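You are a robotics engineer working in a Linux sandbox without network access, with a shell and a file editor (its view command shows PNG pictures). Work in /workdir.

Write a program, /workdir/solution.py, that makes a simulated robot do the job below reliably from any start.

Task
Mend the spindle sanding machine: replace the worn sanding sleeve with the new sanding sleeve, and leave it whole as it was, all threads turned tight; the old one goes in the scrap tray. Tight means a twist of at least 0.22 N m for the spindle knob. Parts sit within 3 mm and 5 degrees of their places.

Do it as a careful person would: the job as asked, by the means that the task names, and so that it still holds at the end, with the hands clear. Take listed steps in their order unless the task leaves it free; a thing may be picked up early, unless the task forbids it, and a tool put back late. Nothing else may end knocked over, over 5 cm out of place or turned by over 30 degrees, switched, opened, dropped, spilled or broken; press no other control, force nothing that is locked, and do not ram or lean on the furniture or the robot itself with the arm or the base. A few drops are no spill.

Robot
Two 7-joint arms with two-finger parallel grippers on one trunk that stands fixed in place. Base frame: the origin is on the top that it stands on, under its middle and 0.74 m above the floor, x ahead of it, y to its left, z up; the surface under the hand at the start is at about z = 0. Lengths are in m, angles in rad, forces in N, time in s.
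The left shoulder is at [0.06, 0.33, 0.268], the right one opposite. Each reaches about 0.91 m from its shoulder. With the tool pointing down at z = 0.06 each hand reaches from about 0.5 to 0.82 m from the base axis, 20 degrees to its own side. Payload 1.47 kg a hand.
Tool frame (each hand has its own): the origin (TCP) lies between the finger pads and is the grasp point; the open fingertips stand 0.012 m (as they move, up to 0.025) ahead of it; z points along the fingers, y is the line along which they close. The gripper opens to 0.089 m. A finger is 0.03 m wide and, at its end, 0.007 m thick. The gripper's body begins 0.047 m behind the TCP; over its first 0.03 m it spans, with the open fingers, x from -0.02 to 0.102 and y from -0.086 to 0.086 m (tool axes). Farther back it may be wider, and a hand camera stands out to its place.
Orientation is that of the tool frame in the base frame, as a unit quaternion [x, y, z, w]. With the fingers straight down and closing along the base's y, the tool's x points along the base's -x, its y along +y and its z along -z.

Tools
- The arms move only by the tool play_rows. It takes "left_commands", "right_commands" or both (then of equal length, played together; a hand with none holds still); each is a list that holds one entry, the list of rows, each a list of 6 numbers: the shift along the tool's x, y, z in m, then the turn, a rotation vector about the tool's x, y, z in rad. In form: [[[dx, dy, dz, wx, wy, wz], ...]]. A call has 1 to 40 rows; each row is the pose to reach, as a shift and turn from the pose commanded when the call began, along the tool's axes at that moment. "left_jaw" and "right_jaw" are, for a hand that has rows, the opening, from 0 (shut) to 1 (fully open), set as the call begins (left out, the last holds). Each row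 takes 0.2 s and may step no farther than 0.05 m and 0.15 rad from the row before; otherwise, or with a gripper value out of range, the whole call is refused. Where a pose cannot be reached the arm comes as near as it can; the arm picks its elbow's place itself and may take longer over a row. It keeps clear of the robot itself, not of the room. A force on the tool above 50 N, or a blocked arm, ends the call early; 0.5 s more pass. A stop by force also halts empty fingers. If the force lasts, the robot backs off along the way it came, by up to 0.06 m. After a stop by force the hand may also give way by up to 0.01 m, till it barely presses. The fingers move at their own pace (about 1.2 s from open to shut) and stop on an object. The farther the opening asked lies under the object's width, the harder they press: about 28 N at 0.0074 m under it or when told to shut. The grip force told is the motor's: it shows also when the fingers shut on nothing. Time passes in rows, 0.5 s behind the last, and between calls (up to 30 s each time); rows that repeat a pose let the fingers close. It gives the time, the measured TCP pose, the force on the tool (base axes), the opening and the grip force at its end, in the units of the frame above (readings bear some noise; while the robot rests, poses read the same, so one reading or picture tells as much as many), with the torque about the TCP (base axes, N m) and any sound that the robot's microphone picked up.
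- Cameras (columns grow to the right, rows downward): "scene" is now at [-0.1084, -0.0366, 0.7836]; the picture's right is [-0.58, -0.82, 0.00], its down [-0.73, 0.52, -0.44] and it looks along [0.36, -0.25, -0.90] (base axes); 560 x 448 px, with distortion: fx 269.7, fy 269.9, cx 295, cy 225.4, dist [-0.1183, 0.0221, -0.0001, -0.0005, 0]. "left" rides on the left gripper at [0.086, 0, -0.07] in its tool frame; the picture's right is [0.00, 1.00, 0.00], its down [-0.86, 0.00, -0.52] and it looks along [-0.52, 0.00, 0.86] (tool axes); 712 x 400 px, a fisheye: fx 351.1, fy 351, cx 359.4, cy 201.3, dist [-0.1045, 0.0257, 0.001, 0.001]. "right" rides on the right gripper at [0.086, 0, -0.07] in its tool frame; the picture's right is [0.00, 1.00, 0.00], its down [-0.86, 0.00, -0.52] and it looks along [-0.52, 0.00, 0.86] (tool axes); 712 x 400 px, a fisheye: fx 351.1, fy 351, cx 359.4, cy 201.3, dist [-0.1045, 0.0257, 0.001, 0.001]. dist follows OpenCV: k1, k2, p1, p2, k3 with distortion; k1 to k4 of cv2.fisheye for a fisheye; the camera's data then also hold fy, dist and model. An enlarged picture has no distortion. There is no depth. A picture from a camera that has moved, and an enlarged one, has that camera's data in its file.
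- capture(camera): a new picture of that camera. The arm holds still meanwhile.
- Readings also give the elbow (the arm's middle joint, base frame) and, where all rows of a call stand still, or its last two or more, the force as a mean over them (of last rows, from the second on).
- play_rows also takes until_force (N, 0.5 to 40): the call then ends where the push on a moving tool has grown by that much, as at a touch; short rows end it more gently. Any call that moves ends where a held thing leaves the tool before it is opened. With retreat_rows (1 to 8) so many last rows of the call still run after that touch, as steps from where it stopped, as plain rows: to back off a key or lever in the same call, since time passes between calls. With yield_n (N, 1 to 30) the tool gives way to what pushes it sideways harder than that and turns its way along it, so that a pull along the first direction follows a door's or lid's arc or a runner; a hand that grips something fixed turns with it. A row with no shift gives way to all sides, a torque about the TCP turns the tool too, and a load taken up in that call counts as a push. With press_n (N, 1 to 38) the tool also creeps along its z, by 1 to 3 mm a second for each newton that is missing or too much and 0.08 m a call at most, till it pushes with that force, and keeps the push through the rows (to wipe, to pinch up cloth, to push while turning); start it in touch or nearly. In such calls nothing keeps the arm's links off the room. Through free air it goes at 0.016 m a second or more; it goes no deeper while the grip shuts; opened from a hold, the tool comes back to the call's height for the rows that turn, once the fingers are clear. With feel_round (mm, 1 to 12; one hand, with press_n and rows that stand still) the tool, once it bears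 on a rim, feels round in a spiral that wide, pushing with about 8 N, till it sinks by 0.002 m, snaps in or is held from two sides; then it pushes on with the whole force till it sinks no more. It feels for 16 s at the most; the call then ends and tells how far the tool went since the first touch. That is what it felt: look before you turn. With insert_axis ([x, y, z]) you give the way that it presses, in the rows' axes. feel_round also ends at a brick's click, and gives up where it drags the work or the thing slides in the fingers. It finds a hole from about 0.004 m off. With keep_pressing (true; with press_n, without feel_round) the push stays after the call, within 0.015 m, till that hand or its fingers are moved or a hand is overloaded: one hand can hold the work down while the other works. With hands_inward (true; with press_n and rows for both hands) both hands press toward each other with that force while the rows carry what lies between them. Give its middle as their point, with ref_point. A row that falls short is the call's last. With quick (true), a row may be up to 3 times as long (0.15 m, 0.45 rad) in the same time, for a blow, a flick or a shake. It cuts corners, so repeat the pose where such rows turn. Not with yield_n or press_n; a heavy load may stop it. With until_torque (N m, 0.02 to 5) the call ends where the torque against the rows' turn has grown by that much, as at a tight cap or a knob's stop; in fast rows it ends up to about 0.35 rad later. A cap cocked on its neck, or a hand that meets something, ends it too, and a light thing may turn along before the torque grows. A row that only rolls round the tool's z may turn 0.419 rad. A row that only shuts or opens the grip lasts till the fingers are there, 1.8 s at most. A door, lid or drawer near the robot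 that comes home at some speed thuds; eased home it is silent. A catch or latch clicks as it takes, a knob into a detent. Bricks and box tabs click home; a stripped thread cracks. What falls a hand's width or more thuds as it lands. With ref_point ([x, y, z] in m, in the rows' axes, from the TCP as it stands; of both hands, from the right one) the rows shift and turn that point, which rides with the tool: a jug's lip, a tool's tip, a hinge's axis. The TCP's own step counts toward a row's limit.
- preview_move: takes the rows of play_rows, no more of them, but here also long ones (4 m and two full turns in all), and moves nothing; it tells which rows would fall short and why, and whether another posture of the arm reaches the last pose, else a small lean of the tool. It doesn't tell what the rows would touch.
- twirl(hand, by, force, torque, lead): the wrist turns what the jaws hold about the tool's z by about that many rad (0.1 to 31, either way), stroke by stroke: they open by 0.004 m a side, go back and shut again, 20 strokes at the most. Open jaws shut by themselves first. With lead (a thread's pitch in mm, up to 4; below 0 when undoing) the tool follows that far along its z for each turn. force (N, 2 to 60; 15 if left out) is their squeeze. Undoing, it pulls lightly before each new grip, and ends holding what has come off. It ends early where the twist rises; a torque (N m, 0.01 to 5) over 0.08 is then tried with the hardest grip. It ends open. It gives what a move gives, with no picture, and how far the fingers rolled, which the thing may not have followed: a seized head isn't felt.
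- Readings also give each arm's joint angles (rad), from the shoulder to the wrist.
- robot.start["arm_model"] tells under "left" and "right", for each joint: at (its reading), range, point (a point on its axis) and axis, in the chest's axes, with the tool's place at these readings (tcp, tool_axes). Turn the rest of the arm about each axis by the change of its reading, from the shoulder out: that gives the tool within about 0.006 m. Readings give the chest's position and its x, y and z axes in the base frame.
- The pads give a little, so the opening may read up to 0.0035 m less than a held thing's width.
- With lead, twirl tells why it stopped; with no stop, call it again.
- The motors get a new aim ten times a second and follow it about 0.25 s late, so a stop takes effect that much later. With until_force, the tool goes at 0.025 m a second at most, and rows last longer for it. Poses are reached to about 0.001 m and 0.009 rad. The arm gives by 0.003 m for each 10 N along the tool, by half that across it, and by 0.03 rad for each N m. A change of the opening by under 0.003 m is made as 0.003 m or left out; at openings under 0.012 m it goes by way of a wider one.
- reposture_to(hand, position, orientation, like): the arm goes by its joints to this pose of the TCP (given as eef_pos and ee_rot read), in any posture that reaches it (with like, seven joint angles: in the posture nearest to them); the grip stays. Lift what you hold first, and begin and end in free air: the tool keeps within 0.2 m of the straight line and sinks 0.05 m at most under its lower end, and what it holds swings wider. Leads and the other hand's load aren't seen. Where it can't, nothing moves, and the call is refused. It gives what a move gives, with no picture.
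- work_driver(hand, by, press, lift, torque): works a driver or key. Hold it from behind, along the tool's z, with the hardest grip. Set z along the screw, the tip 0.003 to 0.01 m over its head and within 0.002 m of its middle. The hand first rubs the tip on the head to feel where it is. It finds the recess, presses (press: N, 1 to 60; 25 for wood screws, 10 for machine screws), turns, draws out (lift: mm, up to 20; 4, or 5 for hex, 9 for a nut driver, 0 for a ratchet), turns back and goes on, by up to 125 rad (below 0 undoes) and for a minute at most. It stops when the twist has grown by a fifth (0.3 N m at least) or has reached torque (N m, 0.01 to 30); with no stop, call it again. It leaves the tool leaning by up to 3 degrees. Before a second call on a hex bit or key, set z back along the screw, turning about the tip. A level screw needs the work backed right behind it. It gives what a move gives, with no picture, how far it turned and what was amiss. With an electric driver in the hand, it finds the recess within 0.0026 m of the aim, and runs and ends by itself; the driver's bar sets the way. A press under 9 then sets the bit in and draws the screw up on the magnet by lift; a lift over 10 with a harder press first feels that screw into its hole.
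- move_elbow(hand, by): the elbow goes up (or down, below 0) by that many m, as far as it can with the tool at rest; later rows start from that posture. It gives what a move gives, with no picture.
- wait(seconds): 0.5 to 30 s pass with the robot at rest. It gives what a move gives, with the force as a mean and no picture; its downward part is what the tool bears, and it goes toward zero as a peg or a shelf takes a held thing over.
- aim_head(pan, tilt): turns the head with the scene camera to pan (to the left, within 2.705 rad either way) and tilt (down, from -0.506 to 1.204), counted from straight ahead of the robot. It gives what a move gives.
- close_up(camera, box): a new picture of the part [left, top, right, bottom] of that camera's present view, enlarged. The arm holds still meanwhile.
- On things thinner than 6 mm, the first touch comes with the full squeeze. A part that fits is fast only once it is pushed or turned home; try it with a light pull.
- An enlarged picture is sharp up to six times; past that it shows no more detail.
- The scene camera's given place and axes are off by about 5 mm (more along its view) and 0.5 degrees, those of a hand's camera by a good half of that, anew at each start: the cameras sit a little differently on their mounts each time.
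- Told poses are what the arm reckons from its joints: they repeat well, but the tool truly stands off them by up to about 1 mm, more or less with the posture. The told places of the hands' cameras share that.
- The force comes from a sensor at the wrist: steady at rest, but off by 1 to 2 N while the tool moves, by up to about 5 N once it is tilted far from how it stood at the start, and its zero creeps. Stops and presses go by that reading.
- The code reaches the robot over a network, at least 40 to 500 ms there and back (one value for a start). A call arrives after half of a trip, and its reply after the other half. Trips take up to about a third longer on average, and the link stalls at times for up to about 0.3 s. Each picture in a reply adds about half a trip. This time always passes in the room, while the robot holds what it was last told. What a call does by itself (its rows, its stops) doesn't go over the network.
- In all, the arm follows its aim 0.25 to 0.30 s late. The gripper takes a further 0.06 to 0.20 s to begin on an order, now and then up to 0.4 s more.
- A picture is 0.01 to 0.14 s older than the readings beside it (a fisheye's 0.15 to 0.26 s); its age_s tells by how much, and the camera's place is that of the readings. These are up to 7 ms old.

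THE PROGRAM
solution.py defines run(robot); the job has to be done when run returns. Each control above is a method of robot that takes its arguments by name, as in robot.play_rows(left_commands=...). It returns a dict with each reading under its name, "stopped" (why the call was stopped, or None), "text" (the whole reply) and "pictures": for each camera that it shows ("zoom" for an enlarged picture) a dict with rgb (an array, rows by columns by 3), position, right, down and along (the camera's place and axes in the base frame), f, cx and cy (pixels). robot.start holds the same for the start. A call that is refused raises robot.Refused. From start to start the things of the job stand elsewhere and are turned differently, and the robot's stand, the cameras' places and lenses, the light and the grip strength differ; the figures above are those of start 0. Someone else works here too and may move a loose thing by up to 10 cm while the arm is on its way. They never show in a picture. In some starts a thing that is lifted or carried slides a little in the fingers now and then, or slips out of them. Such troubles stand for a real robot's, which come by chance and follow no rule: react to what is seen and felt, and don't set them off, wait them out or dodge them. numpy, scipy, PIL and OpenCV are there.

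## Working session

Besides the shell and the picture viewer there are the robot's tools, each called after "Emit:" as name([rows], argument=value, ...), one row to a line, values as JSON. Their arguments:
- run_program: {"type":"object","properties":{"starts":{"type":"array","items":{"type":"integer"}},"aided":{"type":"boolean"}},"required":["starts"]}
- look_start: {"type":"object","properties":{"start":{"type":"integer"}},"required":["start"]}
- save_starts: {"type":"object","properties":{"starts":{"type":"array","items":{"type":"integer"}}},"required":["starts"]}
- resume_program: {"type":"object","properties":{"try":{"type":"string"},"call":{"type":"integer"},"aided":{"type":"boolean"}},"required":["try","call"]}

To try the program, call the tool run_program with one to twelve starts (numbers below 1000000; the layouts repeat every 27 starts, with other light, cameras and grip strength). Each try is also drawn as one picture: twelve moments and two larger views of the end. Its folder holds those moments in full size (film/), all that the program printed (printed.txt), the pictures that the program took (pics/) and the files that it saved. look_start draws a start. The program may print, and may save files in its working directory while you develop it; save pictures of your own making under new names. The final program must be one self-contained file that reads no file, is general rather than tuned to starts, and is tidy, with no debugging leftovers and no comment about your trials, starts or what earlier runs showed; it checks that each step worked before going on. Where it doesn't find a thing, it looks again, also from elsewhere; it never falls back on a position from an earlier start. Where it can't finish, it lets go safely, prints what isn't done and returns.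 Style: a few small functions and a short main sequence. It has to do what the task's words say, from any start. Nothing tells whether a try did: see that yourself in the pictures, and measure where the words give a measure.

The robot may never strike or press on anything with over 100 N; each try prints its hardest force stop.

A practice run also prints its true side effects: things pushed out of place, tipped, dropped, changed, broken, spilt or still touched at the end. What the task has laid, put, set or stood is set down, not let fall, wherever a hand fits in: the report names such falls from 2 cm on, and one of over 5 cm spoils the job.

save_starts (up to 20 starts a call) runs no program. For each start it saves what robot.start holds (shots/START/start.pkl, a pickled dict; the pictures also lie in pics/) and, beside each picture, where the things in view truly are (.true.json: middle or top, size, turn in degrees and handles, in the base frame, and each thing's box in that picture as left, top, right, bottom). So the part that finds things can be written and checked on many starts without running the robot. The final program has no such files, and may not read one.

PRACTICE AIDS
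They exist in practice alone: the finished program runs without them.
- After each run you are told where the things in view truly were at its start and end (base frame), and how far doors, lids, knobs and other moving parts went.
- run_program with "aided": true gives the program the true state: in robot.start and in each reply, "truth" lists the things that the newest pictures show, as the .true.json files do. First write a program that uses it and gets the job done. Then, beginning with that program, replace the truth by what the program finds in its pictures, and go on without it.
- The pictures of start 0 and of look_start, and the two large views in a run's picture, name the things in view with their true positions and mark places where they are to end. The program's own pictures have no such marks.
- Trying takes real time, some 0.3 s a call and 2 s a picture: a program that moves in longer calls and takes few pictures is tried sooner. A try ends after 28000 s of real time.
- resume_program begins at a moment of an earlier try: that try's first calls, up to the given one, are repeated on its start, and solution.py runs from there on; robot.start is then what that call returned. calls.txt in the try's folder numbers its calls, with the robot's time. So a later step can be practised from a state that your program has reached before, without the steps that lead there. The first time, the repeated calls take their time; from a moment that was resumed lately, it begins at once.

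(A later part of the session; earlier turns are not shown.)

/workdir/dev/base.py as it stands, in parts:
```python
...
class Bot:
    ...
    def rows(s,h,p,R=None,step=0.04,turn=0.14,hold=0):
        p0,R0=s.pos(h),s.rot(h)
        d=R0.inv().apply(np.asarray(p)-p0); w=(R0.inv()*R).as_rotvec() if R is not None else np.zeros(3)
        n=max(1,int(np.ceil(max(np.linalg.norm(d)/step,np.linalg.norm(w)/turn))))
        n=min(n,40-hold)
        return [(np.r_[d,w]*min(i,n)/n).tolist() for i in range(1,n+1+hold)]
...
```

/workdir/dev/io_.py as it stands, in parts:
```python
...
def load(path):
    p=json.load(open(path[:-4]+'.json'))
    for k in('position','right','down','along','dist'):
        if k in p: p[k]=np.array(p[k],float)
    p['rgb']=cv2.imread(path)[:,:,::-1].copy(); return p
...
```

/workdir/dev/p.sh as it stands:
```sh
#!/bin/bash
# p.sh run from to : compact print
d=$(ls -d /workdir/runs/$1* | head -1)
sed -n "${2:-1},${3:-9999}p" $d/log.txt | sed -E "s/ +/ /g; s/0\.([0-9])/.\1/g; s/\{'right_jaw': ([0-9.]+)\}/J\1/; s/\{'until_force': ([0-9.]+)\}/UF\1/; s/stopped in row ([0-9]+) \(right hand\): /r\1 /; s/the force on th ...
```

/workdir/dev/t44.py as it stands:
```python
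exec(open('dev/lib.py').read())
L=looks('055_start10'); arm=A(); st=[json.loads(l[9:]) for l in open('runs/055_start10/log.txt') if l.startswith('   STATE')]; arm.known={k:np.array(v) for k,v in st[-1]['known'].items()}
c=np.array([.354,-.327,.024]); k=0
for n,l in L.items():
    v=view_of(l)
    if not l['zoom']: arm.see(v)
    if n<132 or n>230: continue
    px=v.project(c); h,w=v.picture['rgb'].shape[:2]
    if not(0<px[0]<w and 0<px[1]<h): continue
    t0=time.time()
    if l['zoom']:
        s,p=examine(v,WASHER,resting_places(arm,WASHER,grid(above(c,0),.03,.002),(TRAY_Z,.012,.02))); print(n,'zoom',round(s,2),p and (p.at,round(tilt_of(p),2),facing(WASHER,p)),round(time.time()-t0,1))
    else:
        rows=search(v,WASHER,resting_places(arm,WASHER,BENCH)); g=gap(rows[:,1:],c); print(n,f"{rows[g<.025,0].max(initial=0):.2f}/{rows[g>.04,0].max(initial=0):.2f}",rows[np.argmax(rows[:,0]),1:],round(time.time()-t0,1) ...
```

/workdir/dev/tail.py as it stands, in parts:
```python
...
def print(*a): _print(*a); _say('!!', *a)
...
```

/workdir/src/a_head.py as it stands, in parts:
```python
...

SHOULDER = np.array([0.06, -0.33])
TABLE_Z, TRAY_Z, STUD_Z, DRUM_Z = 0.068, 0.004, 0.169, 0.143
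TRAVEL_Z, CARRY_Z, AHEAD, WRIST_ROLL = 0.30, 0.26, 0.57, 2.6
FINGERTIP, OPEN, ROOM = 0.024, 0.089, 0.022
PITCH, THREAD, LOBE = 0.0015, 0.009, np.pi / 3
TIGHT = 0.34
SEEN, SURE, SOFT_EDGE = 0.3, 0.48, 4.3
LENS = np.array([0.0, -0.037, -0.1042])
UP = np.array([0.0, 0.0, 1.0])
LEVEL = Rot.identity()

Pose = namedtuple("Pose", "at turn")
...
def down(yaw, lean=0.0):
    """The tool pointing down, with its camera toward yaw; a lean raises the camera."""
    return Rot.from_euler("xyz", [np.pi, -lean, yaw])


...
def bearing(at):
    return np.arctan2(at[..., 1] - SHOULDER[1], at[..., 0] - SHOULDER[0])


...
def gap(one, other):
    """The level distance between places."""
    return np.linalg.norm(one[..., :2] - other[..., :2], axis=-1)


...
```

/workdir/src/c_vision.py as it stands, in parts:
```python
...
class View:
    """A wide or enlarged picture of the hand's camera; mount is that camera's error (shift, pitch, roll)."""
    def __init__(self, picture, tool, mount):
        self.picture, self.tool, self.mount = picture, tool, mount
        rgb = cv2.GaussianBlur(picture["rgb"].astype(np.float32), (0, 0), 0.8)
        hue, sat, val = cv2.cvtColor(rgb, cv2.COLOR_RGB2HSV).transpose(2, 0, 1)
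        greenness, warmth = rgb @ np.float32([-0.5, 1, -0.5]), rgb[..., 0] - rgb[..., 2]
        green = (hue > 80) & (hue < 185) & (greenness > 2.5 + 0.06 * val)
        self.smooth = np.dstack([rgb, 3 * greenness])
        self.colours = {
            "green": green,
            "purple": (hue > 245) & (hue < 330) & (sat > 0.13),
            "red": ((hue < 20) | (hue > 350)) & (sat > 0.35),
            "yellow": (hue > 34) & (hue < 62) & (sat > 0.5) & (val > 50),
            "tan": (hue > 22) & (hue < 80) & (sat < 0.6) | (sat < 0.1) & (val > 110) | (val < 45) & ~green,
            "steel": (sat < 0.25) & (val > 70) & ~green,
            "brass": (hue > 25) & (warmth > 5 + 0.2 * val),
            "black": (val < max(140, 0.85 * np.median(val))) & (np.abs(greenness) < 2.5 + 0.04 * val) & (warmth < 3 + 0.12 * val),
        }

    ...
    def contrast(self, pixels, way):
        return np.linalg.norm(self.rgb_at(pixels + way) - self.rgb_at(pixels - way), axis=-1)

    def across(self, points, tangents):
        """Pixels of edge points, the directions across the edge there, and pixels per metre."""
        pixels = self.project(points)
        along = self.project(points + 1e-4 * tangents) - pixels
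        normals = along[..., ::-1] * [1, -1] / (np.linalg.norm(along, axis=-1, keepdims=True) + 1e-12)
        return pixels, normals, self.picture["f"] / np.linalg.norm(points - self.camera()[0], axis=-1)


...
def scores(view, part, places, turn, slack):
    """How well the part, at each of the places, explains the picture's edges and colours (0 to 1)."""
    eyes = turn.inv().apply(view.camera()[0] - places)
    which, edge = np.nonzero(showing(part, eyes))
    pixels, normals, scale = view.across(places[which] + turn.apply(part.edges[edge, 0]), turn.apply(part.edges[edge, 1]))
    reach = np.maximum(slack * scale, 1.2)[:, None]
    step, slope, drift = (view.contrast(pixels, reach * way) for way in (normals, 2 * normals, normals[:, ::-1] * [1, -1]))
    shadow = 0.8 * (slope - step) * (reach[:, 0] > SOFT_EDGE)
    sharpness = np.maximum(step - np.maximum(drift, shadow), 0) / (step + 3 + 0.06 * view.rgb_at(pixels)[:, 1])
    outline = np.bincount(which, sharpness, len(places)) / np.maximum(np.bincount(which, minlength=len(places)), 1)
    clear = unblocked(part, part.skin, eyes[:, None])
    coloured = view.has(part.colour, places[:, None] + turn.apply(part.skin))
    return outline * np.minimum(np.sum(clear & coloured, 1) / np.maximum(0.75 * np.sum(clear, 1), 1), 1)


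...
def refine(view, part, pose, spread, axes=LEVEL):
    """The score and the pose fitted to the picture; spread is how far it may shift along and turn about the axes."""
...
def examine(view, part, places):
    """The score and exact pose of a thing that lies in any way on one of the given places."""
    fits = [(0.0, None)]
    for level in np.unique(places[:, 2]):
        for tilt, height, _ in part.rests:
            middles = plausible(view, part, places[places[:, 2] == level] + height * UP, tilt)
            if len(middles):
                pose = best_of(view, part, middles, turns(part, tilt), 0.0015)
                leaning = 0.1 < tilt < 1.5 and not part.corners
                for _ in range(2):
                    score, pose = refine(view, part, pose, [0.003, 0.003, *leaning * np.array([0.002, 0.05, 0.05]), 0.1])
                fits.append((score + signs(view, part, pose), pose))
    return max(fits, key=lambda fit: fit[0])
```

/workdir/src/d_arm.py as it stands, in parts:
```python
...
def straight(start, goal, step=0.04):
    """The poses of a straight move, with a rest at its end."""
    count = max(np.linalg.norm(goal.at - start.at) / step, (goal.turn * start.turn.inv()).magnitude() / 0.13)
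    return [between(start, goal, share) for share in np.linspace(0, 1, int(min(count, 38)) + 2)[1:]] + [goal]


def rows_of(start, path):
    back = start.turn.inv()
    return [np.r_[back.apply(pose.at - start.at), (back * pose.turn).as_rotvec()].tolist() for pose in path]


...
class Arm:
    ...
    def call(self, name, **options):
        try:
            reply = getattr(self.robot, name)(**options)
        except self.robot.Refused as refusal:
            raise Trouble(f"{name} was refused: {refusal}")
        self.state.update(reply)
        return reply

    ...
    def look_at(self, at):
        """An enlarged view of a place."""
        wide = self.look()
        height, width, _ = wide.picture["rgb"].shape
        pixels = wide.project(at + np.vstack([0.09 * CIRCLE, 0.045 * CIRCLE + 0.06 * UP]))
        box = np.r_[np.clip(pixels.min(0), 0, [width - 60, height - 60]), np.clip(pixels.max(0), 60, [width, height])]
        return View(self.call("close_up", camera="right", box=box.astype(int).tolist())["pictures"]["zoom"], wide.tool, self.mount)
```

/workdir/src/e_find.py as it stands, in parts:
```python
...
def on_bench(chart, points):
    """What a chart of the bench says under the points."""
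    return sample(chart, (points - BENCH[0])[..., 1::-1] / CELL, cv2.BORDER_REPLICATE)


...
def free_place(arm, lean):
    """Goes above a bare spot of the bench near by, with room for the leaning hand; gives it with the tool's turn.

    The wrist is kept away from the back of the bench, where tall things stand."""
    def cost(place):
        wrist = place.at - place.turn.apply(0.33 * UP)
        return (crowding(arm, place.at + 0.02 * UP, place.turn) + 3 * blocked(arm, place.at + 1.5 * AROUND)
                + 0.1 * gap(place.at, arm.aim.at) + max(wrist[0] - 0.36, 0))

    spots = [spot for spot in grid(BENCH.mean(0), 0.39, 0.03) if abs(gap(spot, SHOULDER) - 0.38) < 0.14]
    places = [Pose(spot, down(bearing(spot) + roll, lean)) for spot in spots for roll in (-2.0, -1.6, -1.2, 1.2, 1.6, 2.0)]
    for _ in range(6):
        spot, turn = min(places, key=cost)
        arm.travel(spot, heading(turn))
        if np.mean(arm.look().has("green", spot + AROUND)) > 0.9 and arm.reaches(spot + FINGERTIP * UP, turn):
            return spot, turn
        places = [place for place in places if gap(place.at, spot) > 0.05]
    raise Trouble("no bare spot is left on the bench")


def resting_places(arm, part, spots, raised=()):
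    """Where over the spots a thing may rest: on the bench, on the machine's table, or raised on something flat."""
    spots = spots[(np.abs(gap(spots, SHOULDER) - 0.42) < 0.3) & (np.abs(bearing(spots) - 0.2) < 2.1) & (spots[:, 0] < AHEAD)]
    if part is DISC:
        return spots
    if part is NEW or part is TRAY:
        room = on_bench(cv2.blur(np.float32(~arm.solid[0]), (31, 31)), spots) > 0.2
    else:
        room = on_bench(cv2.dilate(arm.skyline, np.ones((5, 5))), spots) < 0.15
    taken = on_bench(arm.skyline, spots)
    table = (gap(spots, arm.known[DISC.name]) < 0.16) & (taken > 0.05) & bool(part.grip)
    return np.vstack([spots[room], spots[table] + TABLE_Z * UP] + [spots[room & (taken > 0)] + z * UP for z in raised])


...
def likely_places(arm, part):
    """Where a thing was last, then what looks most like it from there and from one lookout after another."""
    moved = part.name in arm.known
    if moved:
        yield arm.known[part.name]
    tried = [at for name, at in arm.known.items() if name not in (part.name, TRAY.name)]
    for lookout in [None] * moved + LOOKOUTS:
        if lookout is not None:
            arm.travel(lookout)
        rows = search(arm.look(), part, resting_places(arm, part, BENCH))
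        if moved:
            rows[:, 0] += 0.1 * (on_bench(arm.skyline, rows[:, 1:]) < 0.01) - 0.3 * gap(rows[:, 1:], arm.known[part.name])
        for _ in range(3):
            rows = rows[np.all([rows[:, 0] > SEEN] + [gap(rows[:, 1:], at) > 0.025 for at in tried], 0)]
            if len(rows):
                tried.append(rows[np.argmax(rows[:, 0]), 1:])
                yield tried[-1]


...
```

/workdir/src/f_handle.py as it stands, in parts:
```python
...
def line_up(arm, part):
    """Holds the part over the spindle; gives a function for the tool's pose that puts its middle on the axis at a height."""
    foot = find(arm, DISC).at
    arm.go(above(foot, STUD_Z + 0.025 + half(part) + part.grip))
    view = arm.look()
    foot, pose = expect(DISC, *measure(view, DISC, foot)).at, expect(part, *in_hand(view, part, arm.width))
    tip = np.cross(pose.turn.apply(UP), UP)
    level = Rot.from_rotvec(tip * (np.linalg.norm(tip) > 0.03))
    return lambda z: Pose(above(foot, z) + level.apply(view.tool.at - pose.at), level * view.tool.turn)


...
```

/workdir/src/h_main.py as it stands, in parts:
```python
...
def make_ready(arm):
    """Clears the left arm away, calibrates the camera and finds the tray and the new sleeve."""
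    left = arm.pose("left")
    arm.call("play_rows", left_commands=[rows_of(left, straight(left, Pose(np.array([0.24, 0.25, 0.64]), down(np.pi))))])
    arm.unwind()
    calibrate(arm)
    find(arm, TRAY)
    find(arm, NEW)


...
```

```bash
cd /workdir && python3 - <<'E'
def sub(f,a,b):
    s=open('src/'+f).read(); assert s.count(a)==1,(f,a,s.count(a)); open('src/'+f,'w').write(s.replace(a,b))
sub('a_head.py','''SHOULDER = np.array([0.06, -0.33])
TABLE_Z, TRAY_Z, STUD_Z, DRUM_Z = 0.068, 0.004, 0.169, 0.143
TRAVEL_Z, CARRY_Z, AHEAD, WRIST_ROLL = 0.30, 0.26, 0.57, 2.6
FINGERTIP, OPEN, ROOM = 0.024, 0.089, 0.022
PITCH, THREAD, LOBE = 0.0015, 0.009, np.pi / 3
TIGHT = 0.34
SEEN, SURE, SOFT_EDGE = 0.3, 0.48, 4.3
LENS = np.array([0.0, -0.037, -0.1042])
''','''SHOULDER = np.array([0.06, -0.33])
TABLE_Z, TRAY_Z, STUD_Z, DRUM_Z = 0.068, 0.004, 0.169, 0.143  # tops of the table, the tray's floor, the stud, the drum
TRAVEL_Z, CARRY_Z = 0.30, 0.26                                # the tool's height on its way, empty and loaded
AHEAD, WRIST_ROLL = 0.57, 2.6                                 # how far the hand goes forward, and turns from outward
FINGERTIP, OPEN, ROOM = 0.024, 0.089, 0.022                   # tip past the TCP, full opening, play round a part
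PITCH, THREAD, LOBE = 0.0015, 0.009, np.pi / 3                # the knob's thread, its length, and the knob's lobes
TIGHT = 0.34                                                  # N m; well over the 0.22 asked for
SEEN, SURE = 0.3, 0.48                                        # scores of a likely and of a certain match
SOFT_EDGE = 4.3                                               # pixels from which a shadow's edge shows as soft
LENS = np.array([0.0, -0.037, -0.1042])                       # the camera from the TCP, in the camera's axes
''')
sub('c_vision.py','''        self.smooth = np.dstack''','''        dark = val < max(140, 0.85 * np.median(val))
        self.smooth = np.dstack''')
sub('c_vision.py','''"black": (val < max(140, 0.85 * np.median(val))) & (np.abs''','''"black": dark & (np.abs''')
sub('c_vision.py','''    pixels, normals, scale = view.across(places[which] + turn.apply(part.edges[edge, 0]), turn.apply(part.edges[edge, 1]))
    reach = np.maximum(slack * scale, 1.2)[:, None]
    step, slope, drift = (view.contrast(pixels, reach * way) for way in (normals, 2 * normals, normals[:, ::-1] * [1, -1]))
''','''    points, tangents = turn.apply(part.edges[edge, 0]), turn.apply(part.edges[edge, 1])
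    pixels, normals, scale = view.across(places[which] + points, tangents)
    reach, along = np.maximum(slack * scale, 1.2)[:, None], normals[:, ::-1] * [1, -1]
    step, slope, drift = (view.contrast(pixels, reach * way) for way in (normals, 2 * normals, along))
''')
sub('c_vision.py','''                leaning = 0.1 < tilt < 1.5 and not part.corners
                for _ in range(2):
                    score, pose = refine(view, part, pose, [0.003, 0.003, *leaning * np.array([0.002, 0.05, 0.05]), 0.1])
''','''                lean = [0.002, 0.05, 0.05] if 0.1 < tilt < 1.5 and not part.corners else [0, 0, 0]
                for _ in range(2):
                    score, pose = refine(view, part, pose, [0.003, 0.003, *lean, 0.1])
''')
sub('d_arm.py','''        return View(self.call("close_up", camera="right", box=box.astype(int).tolist())["pictures"]["zoom"], wide.tool, self.mount)
''','''        reply = self.call("close_up", camera="right", box=box.astype(int).tolist())
        return View(reply["pictures"]["zoom"], wide.tool, self.mount)
''')
sub('e_find.py','''    places = [Pose(spot, down(bearing(spot) + roll, lean)) for spot in spots for roll in (-2.0, -1.6, -1.2, 1.2, 1.6, 2.0)]
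''','''    places = [Pose(spot, down(bearing(spot) + roll, lean))
              for spot in spots for roll in (-2.0, -1.6, -1.2, 1.2, 1.6, 2.0)]
''')
sub('e_find.py','''    spots = spots[(np.abs(gap(spots, SHOULDER) - 0.42) < 0.3) & (np.abs(bearing(spots) - 0.2) < 2.1) & (spots[:, 0] < AHEAD)]
''','''    in_reach = (np.abs(gap(spots, SHOULDER) - 0.42) < 0.3) & (np.abs(bearing(spots) - 0.2) < 2.1)
    spots = spots[in_reach & (spots[:, 0] < AHEAD)]
''')
sub('e_find.py','''            rows[:, 0] += 0.1 * (on_bench(arm.skyline, rows[:, 1:]) < 0.01) - 0.3 * gap(rows[:, 1:], arm.known[part.name])
''','''            was_bare = on_bench(arm.skyline, rows[:, 1:]) < 0.01
            rows[:, 0] += 0.1 * was_bare - 0.3 * gap(rows[:, 1:], arm.known[part.name])
''')
sub('f_handle.py','''"""Holds the part over the spindle; gives a function for the tool's pose that puts its middle on the axis at a height."""''',
'''"""Holds the part over the spindle; gives the tool's pose as a function of the part's height on the axis."""''')
sub('h_main.py','''    left = arm.pose("left")
    arm.call("play_rows", left_commands=[rows_of(left, straight(left, Pose(np.array([0.24, 0.25, 0.64]), down(np.pi))))])
''','''    left, aside = arm.pose("left"), Pose(np.array([0.24, 0.25, 0.64]), down(np.pi))
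    arm.call("play_rows", left_commands=[rows_of(left, straight(left, aside))])
''')
E
awk 'length>120{print FILENAME":"FNR": "length": "$0}' src/*.py; python3 dev/t44.py | head -4; echo "SEED=4; RATE=0.55; DROPS=('knob','worn sleeve','washer','new sleeve')" > dev/_opt.py; dev/build.sh dev/_opt.py dev/inject.py
```

```text
136 0.73/0.47 [ 0.355 -0.33   0.024] 0.4
137 zoom 0.72 (array([ 0.3533, -0.3279,  0.024 ]), np.float64(1.57), (np.float64(1.1425790629020616), 3.141592653589793)) 0.5
138 0.74/0.40 [ 0.345 -0.325  0.024] 0.3
140 0.63/0.29 [ 0.35  -0.325  0.024] 0.4
1100 solution.py
```

Emit:
run_program(starts=[14,41,30,31,34,36,38,39,42,45,46,47], aided=true)

```text
start 14: the program ran to its end; ended at 1058 s after 495 calls; force stops 0; side effects: none; picture: runs/058_start14/film.png
truly, at the start (base frame, m): new sanding sleeve middle [0.374, -0.066, 0.038], turned -107.0 degrees; drum washer middle [0.29, -0.295, 0.149], turned -90.0 degrees; spindle knob middle [0.29, -0.295, 0.166], turned -90.0 degrees; worn sanding sleeve middle [0.29, -0.295, 0.106], turned -90.0 degrees; sleeve tray top [0.275, -0.625, 0.004], turned -88.0 degrees; sander leaflet middle [0.568, -0.198, 0.133], turned -95.0 degrees; spindle sanding machine middle [0.291, -0.295, 0.085], turned -90.0 degrees; mallet core block middle [0.398, 0.182, 0.01], turned -96.0 degrees; smooth mallet cheek middle [0.26, 0.177, 0.01], turned -93.0 degrees; scrap tray middle [0.275, -0.625, 0.015], turned -88.0 degrees
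truly, at the end (base frame, m): new sanding sleeve middle [0.289, -0.295, 0.106], turned 144.0 degrees; drum washer middle [0.29, -0.295, 0.148], turned 145.0 degrees; spindle knob middle [0.29, -0.295, 0.166], turned 69.0 degrees; worn sanding sleeve middle [0.275, -0.628, 0.042], turned 177.0 degrees; sleeve tray top [0.275, -0.626, 0.004], turned -88.0 degrees; scrap tray middle [0.275, -0.626, 0.015], turned -88.0 degrees; spindle sanding machine middle [0.291, -0.295, 0.085], turned -90.0 degrees
DROP knob #109 [ 0.29 -0.14  0.26] -> ([0.249, -0.073, 0.018], 90)
 - the fingers missed the knob.
DROP wash #185 [ 0.19 -0.55  0.26] -> ([0.203, -0.496, 0.005], 0)
DROP worn #230 [ 0.34 -0.46  0.26] -> ([0.327, -0.448, 0.038], 0)
DROP new  #283 [ 0.31 -0.27  0.26] -> ([0.319, -0.258, 0.106], 0)
The new sleeve is fitted, the knob is tight and the worn sleeve is in the tray.

start 41: the program ran to its end; ended at 734 s after 383 calls; force stops 0; side effects: none; picture: runs/058_start41/film.png
truly, at the start (base frame, m): new sanding sleeve middle [0.374, -0.066, 0.038], turned -107.0 degrees; drum washer middle [0.29, -0.295, 0.149], turned -90.0 degrees; spindle knob middle [0.29, -0.295, 0.166], turned -90.0 degrees; worn sanding sleeve middle [0.29, -0.295, 0.106], turned -90.0 degrees; sleeve tray top [0.275, -0.625, 0.004], turned -88.0 degrees; sander leaflet middle [0.568, -0.198, 0.133], turned -95.0 degrees; spindle sanding machine middle [0.291, -0.295, 0.085], turned -90.0 degrees; mallet core block middle [0.398, 0.182, 0.01], turned -96.0 degrees; smooth mallet cheek middle [0.26, 0.177, 0.01], turned -93.0 degrees
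truly, at the end (base frame, m): new sanding sleeve middle [0.29, -0.295, 0.106], turned -173.0 degrees; drum washer middle [0.29, -0.295, 0.148], turned -25.0 degrees; spindle knob middle [0.29, -0.295, 0.166], turned -170.0 degrees; worn sanding sleeve middle [0.283, -0.625, 0.025], turned -90.0 degrees; sleeve tray top [0.275, -0.625, 0.004], turned -88.0 degrees; scrap tray middle [0.275, -0.625, 0.015], turned -88.0 degrees; spindle sanding machine middle [0.291, -0.295, 0.085], turned -90.0 degrees
DROP worn #146 [ 0.34 -0.43  0.26] -> ([0.341, -0.472, 0.021], 90)
The new sleeve is fitted, the knob is tight and the worn sleeve is in the tray.

start 30: the program ran to its end; ended at 904 s after 394 calls; force stops 0; side effects: none; picture: runs/058_start30/film.png
truly, at the start (base frame, m): new sanding sleeve middle [0.043, -0.111, 0.038], turned 78.0 degrees; drum washer middle [0.29, -0.345, 0.149], turned -90.0 degrees; spindle knob middle [0.29, -0.345, 0.166], turned -90.0 degrees; worn sanding sleeve middle [0.29, -0.345, 0.106], turned -90.0 degrees; sleeve tray top [0.275, -0.675, 0.004], turned -88.0 degrees; spindle sanding machine middle [0.291, -0.345, 0.085], turned -90.0 degrees; sander leaflet middle [0.613, -0.47, 0.133], turned -83.0 degrees; smooth mallet cheek middle [0.26, 0.127, 0.01], turned -93.0 degrees; scrap tray middle [0.275, -0.675, 0.015], turned -88.0 degrees; mallet core block middle [0.398, 0.132, 0.01], turned -96.0 degrees
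truly, at the end (base frame, m): new sanding sleeve middle [0.043, -0.111, 0.038], turned 78.0 degrees; drum washer middle [0.29, -0.345, 0.149], turned -90.0 degrees; spindle knob middle [0.584, 0.225, 0.02], turned 52.0 degrees; worn sanding sleeve middle [0.29, -0.345, 0.106], turned -90.0 degrees; sleeve tray top [0.275, -0.675, 0.004], turned -88.0 degrees; spindle sanding machine middle [0.292, -0.345, 0.085], turned -90.0 degrees; sander leaflet middle [0.613, -0.47, 0.133], turned -83.0 degrees
DROP knob #109 [ 0.3  -0.14  0.26] -> ([0.584, 0.225, 0.02], 59)
 - the knob is nowhere to be seen.
 - the knob is nowhere to be seen.
 - the knob is nowhere to be seen.
 - the knob is nowhere to be seen.
 - the knob is nowhere to be seen.
Not done: taking the knob off, taking the washer off, putting the worn sleeve in the tray, fitting the new sle

start 31: the program ran to its end; ended at 345 s after 180 calls; force stops 0; side effects: none; picture: runs/058_start31/film.png
truly, at the start (base frame, m): new sanding sleeve middle [0.098, -0.057, 0.038], turned -150.0 degrees; drum washer middle [0.29, -0.195, 0.149], turned -90.0 degrees; spindle knob middle [0.29, -0.195, 0.166], turned -90.0 degrees; worn sanding sleeve middle [0.29, -0.195, 0.106], turned -90.0 degrees; sleeve tray top [0.275, -0.525, 0.004], turned -88.0 degrees; sander leaflet middle [0.521, -0.156, 0.133], turned -92.0 degrees; scrap tray middle [0.275, -0.525, 0.015], turned -88.0 degrees; spindle sanding machine middle [0.291, -0.195, 0.085], turned -90.0 degrees
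truly, at the end (base frame, m): new sanding sleeve middle [0.098, -0.057, 0.038], turned -150.0 degrees; drum washer middle [0.29, -0.195, 0.149], turned -90.0 degrees; spindle knob middle [0.289, -0.068, 0.018], turned 122.0 degrees; worn sanding sleeve middle [0.29, -0.195, 0.106], turned -90.0 degrees; sleeve tray top [0.275, -0.525, 0.004], turned -88.0 degrees; spindle sanding machine middle [0.292, -0.195, 0.085], turned -90.0 degrees; sander leaflet middle [0.521, -0.156, 0.133], turned -92.0 degrees
DROP knob #104 [0.3  0.03 0.26] -> ([0.289, -0.068, 0.018], 90)
 - the hand did not get through to its place.
 - the hand did not get through to its place.
 - the hand did not get through to its place.
 - the hand did not get through to its place.
 - the hand did not get through to its place.
Not done: taking the knob off, taking the washer off, putting the worn sleeve in the tray, fitting the new sle

start 34: the program ran to its end; ended at 980 s after 494 calls; force stops 0; side effects: none; picture: runs/058_start34/film.png
truly, at the start (base frame, m): new sanding sleeve middle [0.234, 0.166, 0.038], turned -69.0 degrees; drum washer middle [0.24, -0.195, 0.149], turned -90.0 degrees; spindle knob middle [0.24, -0.195, 0.166], turned -90.0 degrees; worn sanding sleeve middle [0.24, -0.195, 0.106], turned -90.0 degrees; sleeve tray top [0.225, -0.525, 0.004], turned -88.0 degrees; spindle sanding machine middle [0.241, -0.195, 0.085], turned -90.0 degrees; sander leaflet middle [0.515, -0.098, 0.133], turned -93.0 degrees; scrap tray middle [0.225, -0.525, 0.015], turned -88.0 degrees
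truly, at the end (base frame, m): new sanding sleeve middle [0.24, -0.196, 0.106], turned -93.0 degrees; drum washer middle [0.24, -0.195, 0.148], turned 130.0 degrees; spindle knob middle [0.24, -0.195, 0.166], turned -21.0 degrees; worn sanding sleeve middle [0.225, -0.525, 0.042], turned -129.0 degrees; sleeve tray top [0.225, -0.525, 0.004], turned -88.0 degrees; scrap tray middle [0.225, -0.525, 0.015], turned -88.0 degrees; spindle sanding machine middle [0.241, -0.195, 0.085], turned -90.0 degrees
DROP knob #109 [0.3  0.01 0.26] -> ([0.134, 0.104, 0.018], 90)
DROP wash #177 [ 0.28 -0.1   0.26] -> ([0.286, -0.094, 0.073], 0)
DROP new  #252 [0.26 0.09 0.26] -> ([0.209, 0.178, 0.021], 90)
The new sleeve is fitted, the knob is tight and the worn sleeve is in the tray.

start 36: the program ran to its end; ended at 557 s after 320 calls; force stops 0; side effects: none; picture: runs/058_start36/film.png
truly, at the start (base frame, m): new sanding sleeve middle [0.042, -0.111, 0.038], turned -124.0 degrees; drum washer middle [0.24, -0.195, 0.149], turned -90.0 degrees; spindle knob middle [0.24, -0.195, 0.166], turned -90.0 degrees; worn sanding sleeve middle [0.24, -0.195, 0.106], turned -90.0 degrees; sleeve tray top [0.225, -0.525, 0.004], turned -88.0 degrees; sander leaflet middle [0.553, -0.133, 0.133], turned -98.0 degrees; spindle sanding machine middle [0.241, -0.195, 0.085], turned -90.0 degrees
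truly, at the end (base frame, m): new sanding sleeve middle [0.079, -0.166, 0.021], turned -148.0 degrees; drum washer middle [0.391, 0.069, 0.005], turned -165.0 degrees; spindle knob middle [0.241, 0.04, 0.013], turned -35.0 degrees; worn sanding sleeve middle [0.215, -0.522, 0.025], turned 75.0 degrees; sleeve tray top [0.225, -0.525, 0.004], turned -88.0 degrees; spindle sanding machine middle [0.242, -0.195, 0.085], turned -90.0 degrees
 - the washer slipped out of the fingers.
 - the washer slipped out of the fingers.
DROP worn #192 [ 0.28 -0.45  0.26] -> ([0.298, -0.381, 0.021], 90)
DROP new  #244 [ 0.04 -0.11  0.15] -> ([0.079, -0.166, 0.021], 90)
 - the hand cannot get at that place.
 - the hand cannot get at that place.
 - the hand cannot get at that place.
 - the hand cannot get at that place.
 - the hand cannot get at that place.
Not done: fitting the new sleeve, fitting the washer, tightening the knob, checking the tray.

start 38: the program ran to its end; ended at 892 s after 484 calls; force stops 0; side effects: sleeve worn was dropped, not set down; picture: runs/058_start38/film.png
truly, at the start (base frame, m): new sanding sleeve middle [0.14, 0.176, 0.038], turned 179.0 degrees; drum washer middle [0.24, -0.195, 0.149], turned -90.0 degrees; spindle knob middle [0.24, -0.195, 0.166], turned -90.0 degrees; worn sanding sleeve middle [0.24, -0.195, 0.106], turned -90.0 degrees; sleeve tray top [0.225, -0.525, 0.004], turned -88.0 degrees; sander leaflet middle [0.503, -0.23, 0.133], turned -77.0 degrees; spindle sanding machine middle [0.241, -0.195, 0.085], turned -90.0 degrees
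truly, at the end (base frame, m): new sanding sleeve middle [0.072, 0.136, 0.038], turned -51.0 degrees; drum washer middle [0.391, -0.53, 0.005], turned 81.0 degrees; spindle knob middle [0.39, 0.071, 0.013], turned 29.0 degrees; worn sanding sleeve middle [0.232, -0.518, 0.025], turned -45.0 degrees; sleeve tray top [0.225, -0.525, 0.004], turned -88.0 degrees; smooth mallet cheek middle [0.21, 0.277, 0.01], turned -93.0 degrees; mallet core block middle [0.348, 0.282, 0.01], turned -96.0 degrees
DROP knob #104 [0.24 0.04 0.26] -> ([-0.044, -0.144, 0.013], 180)
 - the hand did not get through to its place.
DROP wash #193 [ 0.26 -0.06  0.26] -> ([0.263, -0.019, 0.005], 0)
 - the washer slipped out of the fingers.
 - the washer slipped out of the fingers.
 - the washer slipped out of the fingers.
DROP worn #286 [ 0.25 -0.5   0.26] -> ([0.213, -0.537, 0.025], 90)
DROP new  #336 [0.24 0.03 0.26] -> ([0.236, 0.086, 0.021], 90)
 - the hand cannot get at that place.
 - the hand cannot get at that place.
 - the hand cannot get at that place.
 - the hand cannot get at that place.
 - the hand cannot get at that place.
Not done: fitting the new sleeve, fitting the washer, tightening the knob, checking the tray.

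start 39: the program ran to its end; ended at 1253 s after 561 calls; force stops 0; side effects: sleeve worn was dropped, not set down; picture: runs/058_start39/film.png
truly, at the start (base frame, m): new sanding sleeve middle [0.137, -0.159, 0.038], turned 99.0 degrees; drum washer middle [0.29, -0.195, 0.149], turned -90.0 degrees; spindle knob middle [0.29, -0.195, 0.166], turned -90.0 degrees; worn sanding sleeve middle [0.29, -0.195, 0.106], turned -90.0 degrees; sleeve tray top [0.275, -0.525, 0.004], turned -88.0 degrees; spindle sanding machine middle [0.291, -0.195, 0.085], turned -90.0 degrees; scrap tray middle [0.275, -0.525, 0.015], turned -88.0 degrees; sander leaflet middle [0.569, -0.235, 0.133], turned -89.0 degrees
truly, at the end (base frame, m): new sanding sleeve middle [0.29, -0.195, 0.106], turned 15.0 degrees; drum washer middle [0.291, -0.195, 0.148], turned -20.0 degrees; spindle knob middle [0.29, -0.195, 0.166], turned -149.0 degrees; worn sanding sleeve middle [0.266, -0.518, 0.025], turned 30.0 degrees; sleeve tray top [0.27, -0.524, 0.004], turned -87.0 degrees; scrap tray middle [0.27, -0.524, 0.015], turned -87.0 degrees; spindle sanding machine middle [0.291, -0.195, 0.085], turned -90.0 degrees
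DROP wash #125 [ 0.27 -0.07  0.26] -> ([0.277, -0.07, 0.005], 180)
 - the hand did not get through to its place.
 - the hand did not get through to its place.
 - the washer is not where it should be.
 - the washer is not where it should be.
DROP worn #249 [ 0.3  -0.49  0.26] -> []
DROP new  #298 [ 0.19 -0.16  0.26] -> []
 - the fingers missed the new sleeve.
The new sleeve is fitted, the knob is tight and the worn sleeve is in the tray.

start 42: the program ran to its end; ended at 1330 s after 555 calls; force stops 0; side effects: none; picture: runs/058_start42/film.png
truly, at the start (base frame, m): new sanding sleeve middle [0.204, -0.002, 0.038], turned -134.0 degrees; drum washer middle [0.24, -0.195, 0.149], turned -90.0 degrees; spindle knob middle [0.24, -0.195, 0.166], turned -90.0 degrees; worn sanding sleeve middle [0.24, -0.195, 0.106], turned -90.0 degrees; sleeve tray top [0.225, -0.525, 0.004], turned -88.0 degrees; sander leaflet middle [0.511, -0.168, 0.133], turned -101.0 degrees; spindle sanding machine middle [0.241, -0.195, 0.085], turned -90.0 degrees
truly, at the end (base frame, m): new sanding sleeve middle [0.24, -0.195, 0.106], turned -165.0 degrees; drum washer middle [0.241, -0.195, 0.148], turned -101.0 degrees; spindle knob middle [0.24, -0.195, 0.166], turned 157.0 degrees; worn sanding sleeve middle [0.224, -0.54, 0.025], turned 165.0 degrees; sleeve tray top [0.227, -0.529, 0.004], turned -89.0 degrees; scrap tray middle [0.227, -0.529, 0.015], turned -89.0 degrees; spindle sanding machine middle [0.241, -0.195, 0.085], turned -90.0 degrees
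DROP knob #111 [ 0.28 -0.14  0.26] -> ([0.32, -0.125, 0.085], 61)
 - the fingers missed the knob.
DROP worn #236 [ 0.25 -0.5   0.26] -> ([0.267, -0.486, 0.041], 62)
DROP new  #289 [ 0.24 -0.1   0.26] -> ([0.211, -0.029, 0.021], 90)
The new sleeve is fitted, the knob is tight and the worn sleeve is in the tray.

start 45: the program ran to its end; ended at 503 s after 294 calls; force stops 0; side effects: spindle washer is still touched; picture: runs/058_start45/film.png
truly, at the start (base frame, m): new sanding sleeve middle [0.059, 0.105, 0.038], turned -41.0 degrees; drum washer middle [0.166, -0.11, 0.149], turned -45.0 degrees; spindle knob middle [0.166, -0.11, 0.166], turned -45.0 degrees; worn sanding sleeve middle [0.166, -0.11, 0.106], turned -45.0 degrees; sleeve tray top [0.389, -0.354, 0.004], turned -43.0 degrees; scrap tray middle [0.389, -0.354, 0.015], turned -43.0 degrees; sander leaflet middle [0.394, 0.065, 0.133], turned -31.0 degrees
truly, at the end (base frame, m): new sanding sleeve middle [0.059, 0.105, 0.038], turned -41.0 degrees; drum washer middle [-0.023, -0.064, 0.24], turned -18.0 degrees; spindle knob middle [0.27, -0.47, 0.013], turned 62.0 degrees; worn sanding sleeve middle [0.166, -0.11, 0.106], turned -45.0 degrees; sleeve tray top [0.399, -0.361, 0.004], turned -45.0 degrees; spindle sanding machine middle [0.167, -0.109, 0.085], turned -45.0 degrees; smooth mallet cheek middle [-0.189, 0.203, 0.01], turned -48.0 degrees; mallet core block middle [-0.095, 0.304, 0.01], turned -51.0 degrees
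DROP knob #104 [ 0.28 -0.2   0.26] -> ([0.267, -0.28, 0.018], 90)
DROP wash #193 [ 0.09 -0.09  0.26] -> ([0.095, -0.091, 0.073], 0)
 - no bare spot is left on the bench.
 - no bare spot is left on the bench.
 - the hand did not get through to its place.
 - the hand did not get through to its place.
 - the hand did not get through to its place.
 - the hand did not get through to its place.
 - the hand did not get through to its place.
 - the hand did not get through to its place.
 - the hand did not get through to its place.
 - the hand did not get through to its place.
 - the hand did not get through to its place.
Not done: taking the washer off, putting the worn sleeve in the tray, fitting the new sleeve, fitting the wash

start 46: the program ran to its end; ended at 945 s after 411 calls; force stops 0; side effects: none; picture: runs/058_start46/film.png
truly, at the start (base frame, m): new sanding sleeve middle [0.1, 0.005, 0.038], turned 167.0 degrees; drum washer middle [0.29, -0.245, 0.149], turned -90.0 degrees; spindle knob middle [0.29, -0.245, 0.166], turned -90.0 degrees; worn sanding sleeve middle [0.29, -0.245, 0.106], turned -90.0 degrees; sleeve tray top [0.275, -0.575, 0.004], turned -88.0 degrees; sander leaflet middle [0.567, -0.281, 0.133], turned -83.0 degrees; spindle sanding machine middle [0.291, -0.245, 0.085], turned -90.0 degrees; mallet core block middle [0.398, 0.232, 0.01], turned -96.0 degrees
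truly, at the end (base frame, m): new sanding sleeve middle [0.29, -0.245, 0.106], turned 156.0 degrees; drum washer middle [0.29, -0.245, 0.148], turned -46.0 degrees; spindle knob middle [0.29, -0.245, 0.166], turned -155.0 degrees; worn sanding sleeve middle [0.268, -0.568, 0.025], turned -135.0 degrees; sleeve tray top [0.275, -0.575, 0.004], turned -88.0 degrees; scrap tray middle [0.275, -0.575, 0.015], turned -88.0 degrees; spindle sanding machine middle [0.291, -0.245, 0.085], turned -90.0 degrees
DROP wash #125 [ 0.09 -0.59  0.26] -> ([0.074, -0.599, 0.005], 0)
DROP worn #165 [ 0.33 -0.35  0.26] -> ([0.299, -0.4, 0.021], 90)
DROP wash #239 [ 0.39 -0.44  0.14] -> ([0.388, -0.44, 0.005], 0)
The new sleeve is fitted, the knob is tight and the worn sleeve is in the tray.

start 47: the program ran to its end; ended at 1136 s after 521 calls; force stops 0; side effects: none; picture: runs/058_start47/film.png
truly, at the start (base frame, m): new sanding sleeve middle [0.4, -0.053, 0.038], turned -38.0 degrees; drum washer middle [0.24, -0.195, 0.149], turned -90.0 degrees; spindle knob middle [0.24, -0.195, 0.166], turned -90.0 degrees; worn sanding sleeve middle [0.24, -0.195, 0.106], turned -90.0 degrees; sleeve tray top [0.225, -0.525, 0.004], turned -88.0 degrees; sander leaflet middle [0.561, -0.2, 0.133], turned -87.0 degrees; spindle sanding machine middle [0.241, -0.195, 0.085], turned -90.0 degrees
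truly, at the end (base frame, m): new sanding sleeve middle [0.24, -0.195, 0.106], turned -128.0 degrees; drum washer middle [0.241, -0.194, 0.148], turned -24.0 degrees; spindle knob middle [0.24, -0.195, 0.166], turned -141.0 degrees; worn sanding sleeve middle [0.227, -0.525, 0.042], turned -112.0 degrees; sleeve tray top [0.225, -0.525, 0.004], turned -88.0 degrees; scrap tray middle [0.225, -0.525, 0.015], turned -88.0 degrees; spindle sanding machine middle [0.242, -0.195, 0.085], turned -90.0 degrees
DROP new  #175 [ 0.34 -0.11  0.26] -> ([0.396, -0.099, 0.021], 90)
DROP wash #247 [ 0.23 -0.06  0.26] -> ([0.235, -0.067, 0.005], 0)
DROP knob #320 [ 0.25 -0.17  0.26] -> ([0.287, -0.183, 0.081], 180)
The new sleeve is fitted, the knob is tight and the worn sleeve is in the tray.
```

```bash
cd /workdir && python3 - <<'E'
import glob,json
for s in range(27):
    T={}
    for f in glob.glob(f'shots/{s}/**/*.true.json',recursive=True):
        j=json.load(open(f)); j=j if isinstance(j,list) else list(j.values())[0]
        for t in j: T[t['name']]=t
    g=lambda k:(T[k].get('centre',T[k].get('middle'))[:2],T[k].get('yaw')) if k in T else None
    print(s,g('spindle sanding machine'),g('scrap tray'),g('sander leaflet'),g('new sanding sleeve'))
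E
n=$(grep -n "DROP wash" runs/058_start45/log.txt | head -1 | cut -d: -f1); W=200 dev/p.sh 058_start45 $((n+20)) 9999 | grep -v "STATE\|close_up" | sed -E 's/ T=[-.0-9]+//; s/capture.*/capture/' | head -70
```

```text
 #205 play30 {'until_force': 8, 'right_jaw': .79} t=423.1 p=[ .0964 -.0915 .1577] yaw=2.620 z=[-0. .006] F=[.2, .8, .9] w=.0695 q=[-.3, -.8, .3] e=.50 
 #206 capture
 * examine washer .80 [ .0956 -.0909 .0725] tilt=0 hd=.00 (.3s)
 #208 play6 UF8 t=426.0 p=[ .096 -.0907 .1375] yaw=2.620 z=[-0. .006] F=[.1, .8, .9] w=.0695 q=[-.3, -.8, .3] e=.51 
 #209 play2 J.79 t=427.1 p=[ .096 -.0908 .1374] yaw=2.618 z=[.002 .001] F=[.2, .9, .8] w=.0695 q=[-.3, -.8, .3] e=.51 
 #210 play11 UF8 t=43.1 p=[ .0961 -.0907 .0919] yaw=2.618 z=[.002 .001] F=[.3, 1.0, .9] w=.0695 q=[-.3, -.6, .4] e=.53 
 #211 play1 J.0 t=432.3 p=[ .0961 -.0907 .0921] yaw=2.618 z=[.001 .002] F=[.2, .8, 1.2] w=.0465 q=[-.3, -.6, .4] e=.53 
== park washer t=432.3
 #212 play6 t=434.7 p=[ .0957 -.0909 .2599] yaw=2.618 z=[.002 .001] F=[.1, .5, .3] w=.0465 q=[-.3, -.9, .2] e=.49 
 #213 play10 t=436.6 p=[-.0236 -.0859 .2603] yaw=-2.931 z=[.002 .002] F=[.2, .4, .6] w=.0465 q=[-.5, -.8, .4] e=.50 ["right hand out of reach, approached as far as the arm can: row 6 (row 6: the
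 #214 capture
 #215 play23 t=439.3 p=[ .0176 -.0627 .2598] yaw=2.826 z=[-.004 .003] F=[.1, .7, .3] w=.0465 q=[-.5, -.8, .4] e=.51 ["right hand out of reach, approached as far as the arm can: row 5 (row 5: the
 #216 play23 t=44.2 p=[ .0175 -.0627 .2597] yaw=2.820 z=[-.005 -.003] F=[.2, 1.2, .5] w=.0465 q=[-.5, -.8, .4] e=.51 ["right hand out of reach, approached as far as the arm can: row 1 (row 1: th
 #217 play23 t=441.1 p=[ .0174 -.0629 .2596] yaw=2.822 z=[-.004 -.001] F=[.0, .8, .4] w=.0465 q=[-.5, -.8, .4] e=.51 ["right hand out of reach, approached as far as the arm can: row 1 (row 1: th
 #218 play23 t=442.0 p=[ .0174 -.0629 .2596] yaw=2.822 z=[-.004 -.001] F=[.0, .8, .3] w=.0465 q=[-.5, -.8, .4] e=.51 ["right hand out of reach, approached as far as the arm can: row 1 (row 1: th
 #219 capture
 #220 play23 t=443.8 p=[ .0174 -.0629 .2596] yaw=2.822 z=[-.004 -.001] F=[-.1, .7, .4] w=.0465 q=[-.5, -.8, .4] e=.51 ["right hand out of reach, approached as far as the arm can: row 1 (row 1: t
 #221 play23 t=444.7 p=[ .0174 -.0629 .2596] yaw=2.822 z=[-.004 -.001] F=[.1, .7, .2] w=.0465 q=[-.5, -.8, .4] e=.51 ["right hand out of reach, approached as far as the arm can: row 1 (row 1: th
 #222 play23 t=445.6 p=[ .0174 -.0629 .2596] yaw=2.822 z=[-.004 -.001] F=[-.1, .7, .3] w=.0465 q=[-.5, -.8, .4] e=.51 ["right hand out of reach, approached as far as the arm can: row 1 (row 1: t
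 #223 play23 t=446.5 p=[ .0174 -.0629 .2596] yaw=2.822 z=[-.004 -.001] F=[.0, .8, .4] w=.0465 q=[-.5, -.8, .4] e=.51 ["right hand out of reach, approached as far as the arm can: row 1 (row 1: th
 #224 capture
 #225 preview right hand would fall short: row 1, 2, 3, 4 (row 1: the arm would meet the robot's body; short by .453 m and 2.496 rad; another posture of the arm reaches the 
 #226 play23 t=448.5 p=[ .0174 -.0629 .2597] yaw=2.822 z=[-.004 -.001] F=[-.1, .7, .5] w=.0465 q=[-.5, -.8, .4] e=.51 ["right hand out of reach, approached as far as the arm can: row 1 (row 1: t
 #227 play23 t=449.4 p=[ .0174 -.0629 .2597] yaw=2.822 z=[-.004 -.001] F=[.1, .8, .5] w=.0465 q=[-.5, -.8, .4] e=.51 ["right hand out of reach, approached as far as the arm can: row 1 (row 1: th
 #228 play23 t=45.4 p=[ .0174 -.0629 .2596] yaw=2.822 z=[-.004 -.001] F=[.1, .7, .2] w=.0465 q=[-.5, -.8, .4] e=.51 ["right hand out of reach, approached as far as the arm can: row 1 (row 1: the
 #229 play23 t=451.3 p=[ .0174 -.0629 .2597] yaw=2.822 z=[-.004 -.001] F=[.0, .7, .4] w=.0465 q=[-.5, -.8, .4] e=.51 ["right hand out of reach, approached as far as the arm can: row 1 (row 1: th
 #230 capture
 #231 preview right hand would fall short: row 1, 2, 3, 4 (row 1: the arm would meet the robot's body; short by .519 m and 2.601 rad; another posture of the arm reaches the 
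 #232 play10 t=453.2 p=[ .0156 -.0593 .2601] yaw=2.841 z=[-.004 -.001] F=[.1, .6, .5] w=.0465 q=[-.5, -.8, .4] e=.51 ["right hand out of reach, approached as far as the arm can: row 1 (row 1: th
 #233 capture
 #234 play7 t=454.9 p=[ .0157 -.0595 .26 ] yaw=2.841 z=[-.004 -.001] F=[.2, .6, .4] w=.0465 q=[-.5, -.8, .4] e=.51 ["right hand out of reach, approached as far as the arm can: row 1 (row 1: the 
 #235 capture
!! - no bare spot is left on the bench.
== let_go t=454.9
 #236 play9 t=457.3 p=[-.0251 -.0725 .2594] yaw=-3.108 z=[-0. .002] F=[.3, .8, .2] w=.0465 q=[-.5, -.8, .4] e=.51 ["right hand out of reach, approached as far as the arm can: row 4 (row 4: the a
 #237 capture
 #238 play23 t=459.4 p=[ .0031 -.0566 .2602] yaw=2.838 z=[ .003 -.005] F=[.0, .6, .4] w=.0465 q=[-.6, -.8, .4] e=.51 ["right hand out of reach, approached as far as the arm can: row 3 (row 3: th
 #239 play23 t=46.4 p=[ .003 -.0569 .2601] yaw=2.841 z=[ .003 -.005] F=[-.2, .6, .3] w=.0465 q=[-.6, -.8, .4] e=.51 ["right hand out of reach, approached as far as the arm can: row 1 (row 1: the
 #240 play23 t=461.3 p=[ .003 -.0568 .2601] yaw=2.841 z=[ .003 -.005] F=[.0, .7, .2] w=.0465 q=[-.6, -.8, .4] e=.51 ["right hand out of reach, approached as far as the arm can: row 1 (row 1: the
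 #241 play23 t=462.2 p=[ .003 -.0569 .2601] yaw=2.841 z=[ .003 -.005] F=[-.1, .7, .3] w=.0465 q=[-.6, -.8, .4] e=.51 ["right hand out of reach, approached as far as the arm can: row 1 (row 1: th
 #242 capture
 #243 play23 t=464.1 p=[ .003 -.0569 .2601] yaw=2.841 z=[ .003 -.005] F=[-.1, .9, .2] w=.0465 q=[-.6, -.8, .4] e=.51 ["right hand out of reach, approached as far as the arm can: row 1 (row 1: th
 #244 play23 t=465.0 p=[ .003 -.0569 .2601] yaw=2.841 z=[ .003 -.005] F=[-.1, .7, .3] w=.0465 q=[-.6, -.8, .4] e=.51 ["right hand out of reach, approached as far as the arm can: row 1 (row 1: th
 #245 play23 t=466.1 p=[ .003 -.0568 .2601] yaw=2.841 z=[ .003 -.005] F=[.0, .7, .5] w=.0465 q=[-.6, -.8, .4] e=.51 ["right hand out of reach, approached as far as the arm can: row 1 (row 1: the
 #246 play23 t=467.0 p=[ .003 -.0569 .2601] yaw=2.841 z=[ .003 -.005] F=[-.1, .7, .4] w=.0465 q=[-.6, -.8, .4] e=.51 ["right hand out of reach, approached as far as the arm can: row 1 (row 1: th
 #247 capture
 #248 preview right hand would fall short: row 1, 2, 3, 4 (row 1: the arm would meet the robot's body; short by .468 m and 2.513 rad; another posture of the arm reaches the 
 #249 play7 t=469.0 p=[ .003 -.0569 .2601] yaw=2.841 z=[ .003 -.005] F=[.0, .8, .3] w=.0465 q=[-.6, -.8, .4] e=.51 ["right hand out of reach, approached as far as the arm can: row 1 (row 1: the 
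 #250 capture
 #251 play23 t=47.7 p=[ .003 -.0569 .2601] yaw=2.841 z=[ .003 -.005] F=[.0, .9, .5] w=.0465 q=[-.6, -.8, .4] e=.51 ["right hand out of reach, approached as far as the arm can: row 1 (row 1: the 
 #252 play23 t=471.6 p=[ .003 -.0569 .2601] yaw=2.841 z=[ .003 -.005] F=[.0, .8, .3] w=.0465 q=[-.6, -.8, .4] e=.51 ["right hand out of reach, approached as far as the arm can: row 1 (row 1: the
 #253 play23 t=472.5 p=[ .003 -.0569 .2601] yaw=2.841 z=[ .003 -.005] F=[-.1, .7, .5] w=.0465 q=[-.6, -.8, .4] e=.51 ["right hand out of reach, approached as far as the arm can: row 1 (row 1: th
 #254 play23 t=473.4 p=[ .003 -.0569 .2601] yaw=2.841 z=[ .003 -.005] F=[.0, .8, .4] w=.0465 q=[-.6, -.8, .4] e=.51 ["right hand out of reach, approached as far as the arm can: row 1 (row 1: the
 #255 capture
 #256 preview right hand would fall short: row 1, 2, 3, 4 (row 1: the arm would meet the robot's body; short by .534 m and 2.618 rad; another posture of the arm reaches the 
 #257 play7 t=475.4 p=[ .001 -.053 .2596] yaw=2.859 z=[ .005 -.005] F=[.2, .8, .4] w=.0465 q=[-.6, -.8, .4] e=.51 ["right hand out of reach, approached as far as the arm can: row 1 (row 1: the a
 #258 capture
!! - no bare spot is left on the bench.
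== let_go t=475.4
 #259 play9 t=477.6 p=[-.0235 -.0639 .2595] yaw=3.072 z=[.002 .004] F=[.1, .9, .5] w=.0465 q=[-.6, -.8, .4] e=.51 ["right hand out of reach, approached as far as the arm can: row 3 (row 3: the a
 #260 capture
 #261 preview every row is in reach
 #262 play7 t=479.0 p=[-.0235 -.0639 .2596] yaw=3.072 z=[.002 .004] F=[.1, 1.0, .3] w=.0465 q=[-.6, -.8, .4] e=.51 ["right hand out of reach, approached as far as the arm can: row 1 (row 1: the 
!! - the hand did not get through to its place.
== let_go t=479.0
 #263 play7 t=48.6 p=[-.0235 -.0639 .2596] yaw=3.072 z=[.002 .004] F=[.2, .9, .5] w=.0465 q=[-.6, -.8, .4] e=.51 ["right hand out of reach, approached as far as the arm can: row 1 (row 1: the ar
 #264 capture
 #265 preview every row is in reach
 #266 play7 t=482.0 p=[-.0235 -.0639 .2596] yaw=3.072 z=[.002 .004] F=[.1, .8, .3] w=.0465 q=[-.6, -.8, .4] e=.51 ["right hand out of reach, approached as far as the arm can: row 1 (row 1: the a
!! - the hand did not get through to its place.Traceback (most recent call last):
  File "<stdin>", line 6, in <module>
TypeError: 'float' object is not iterable
```

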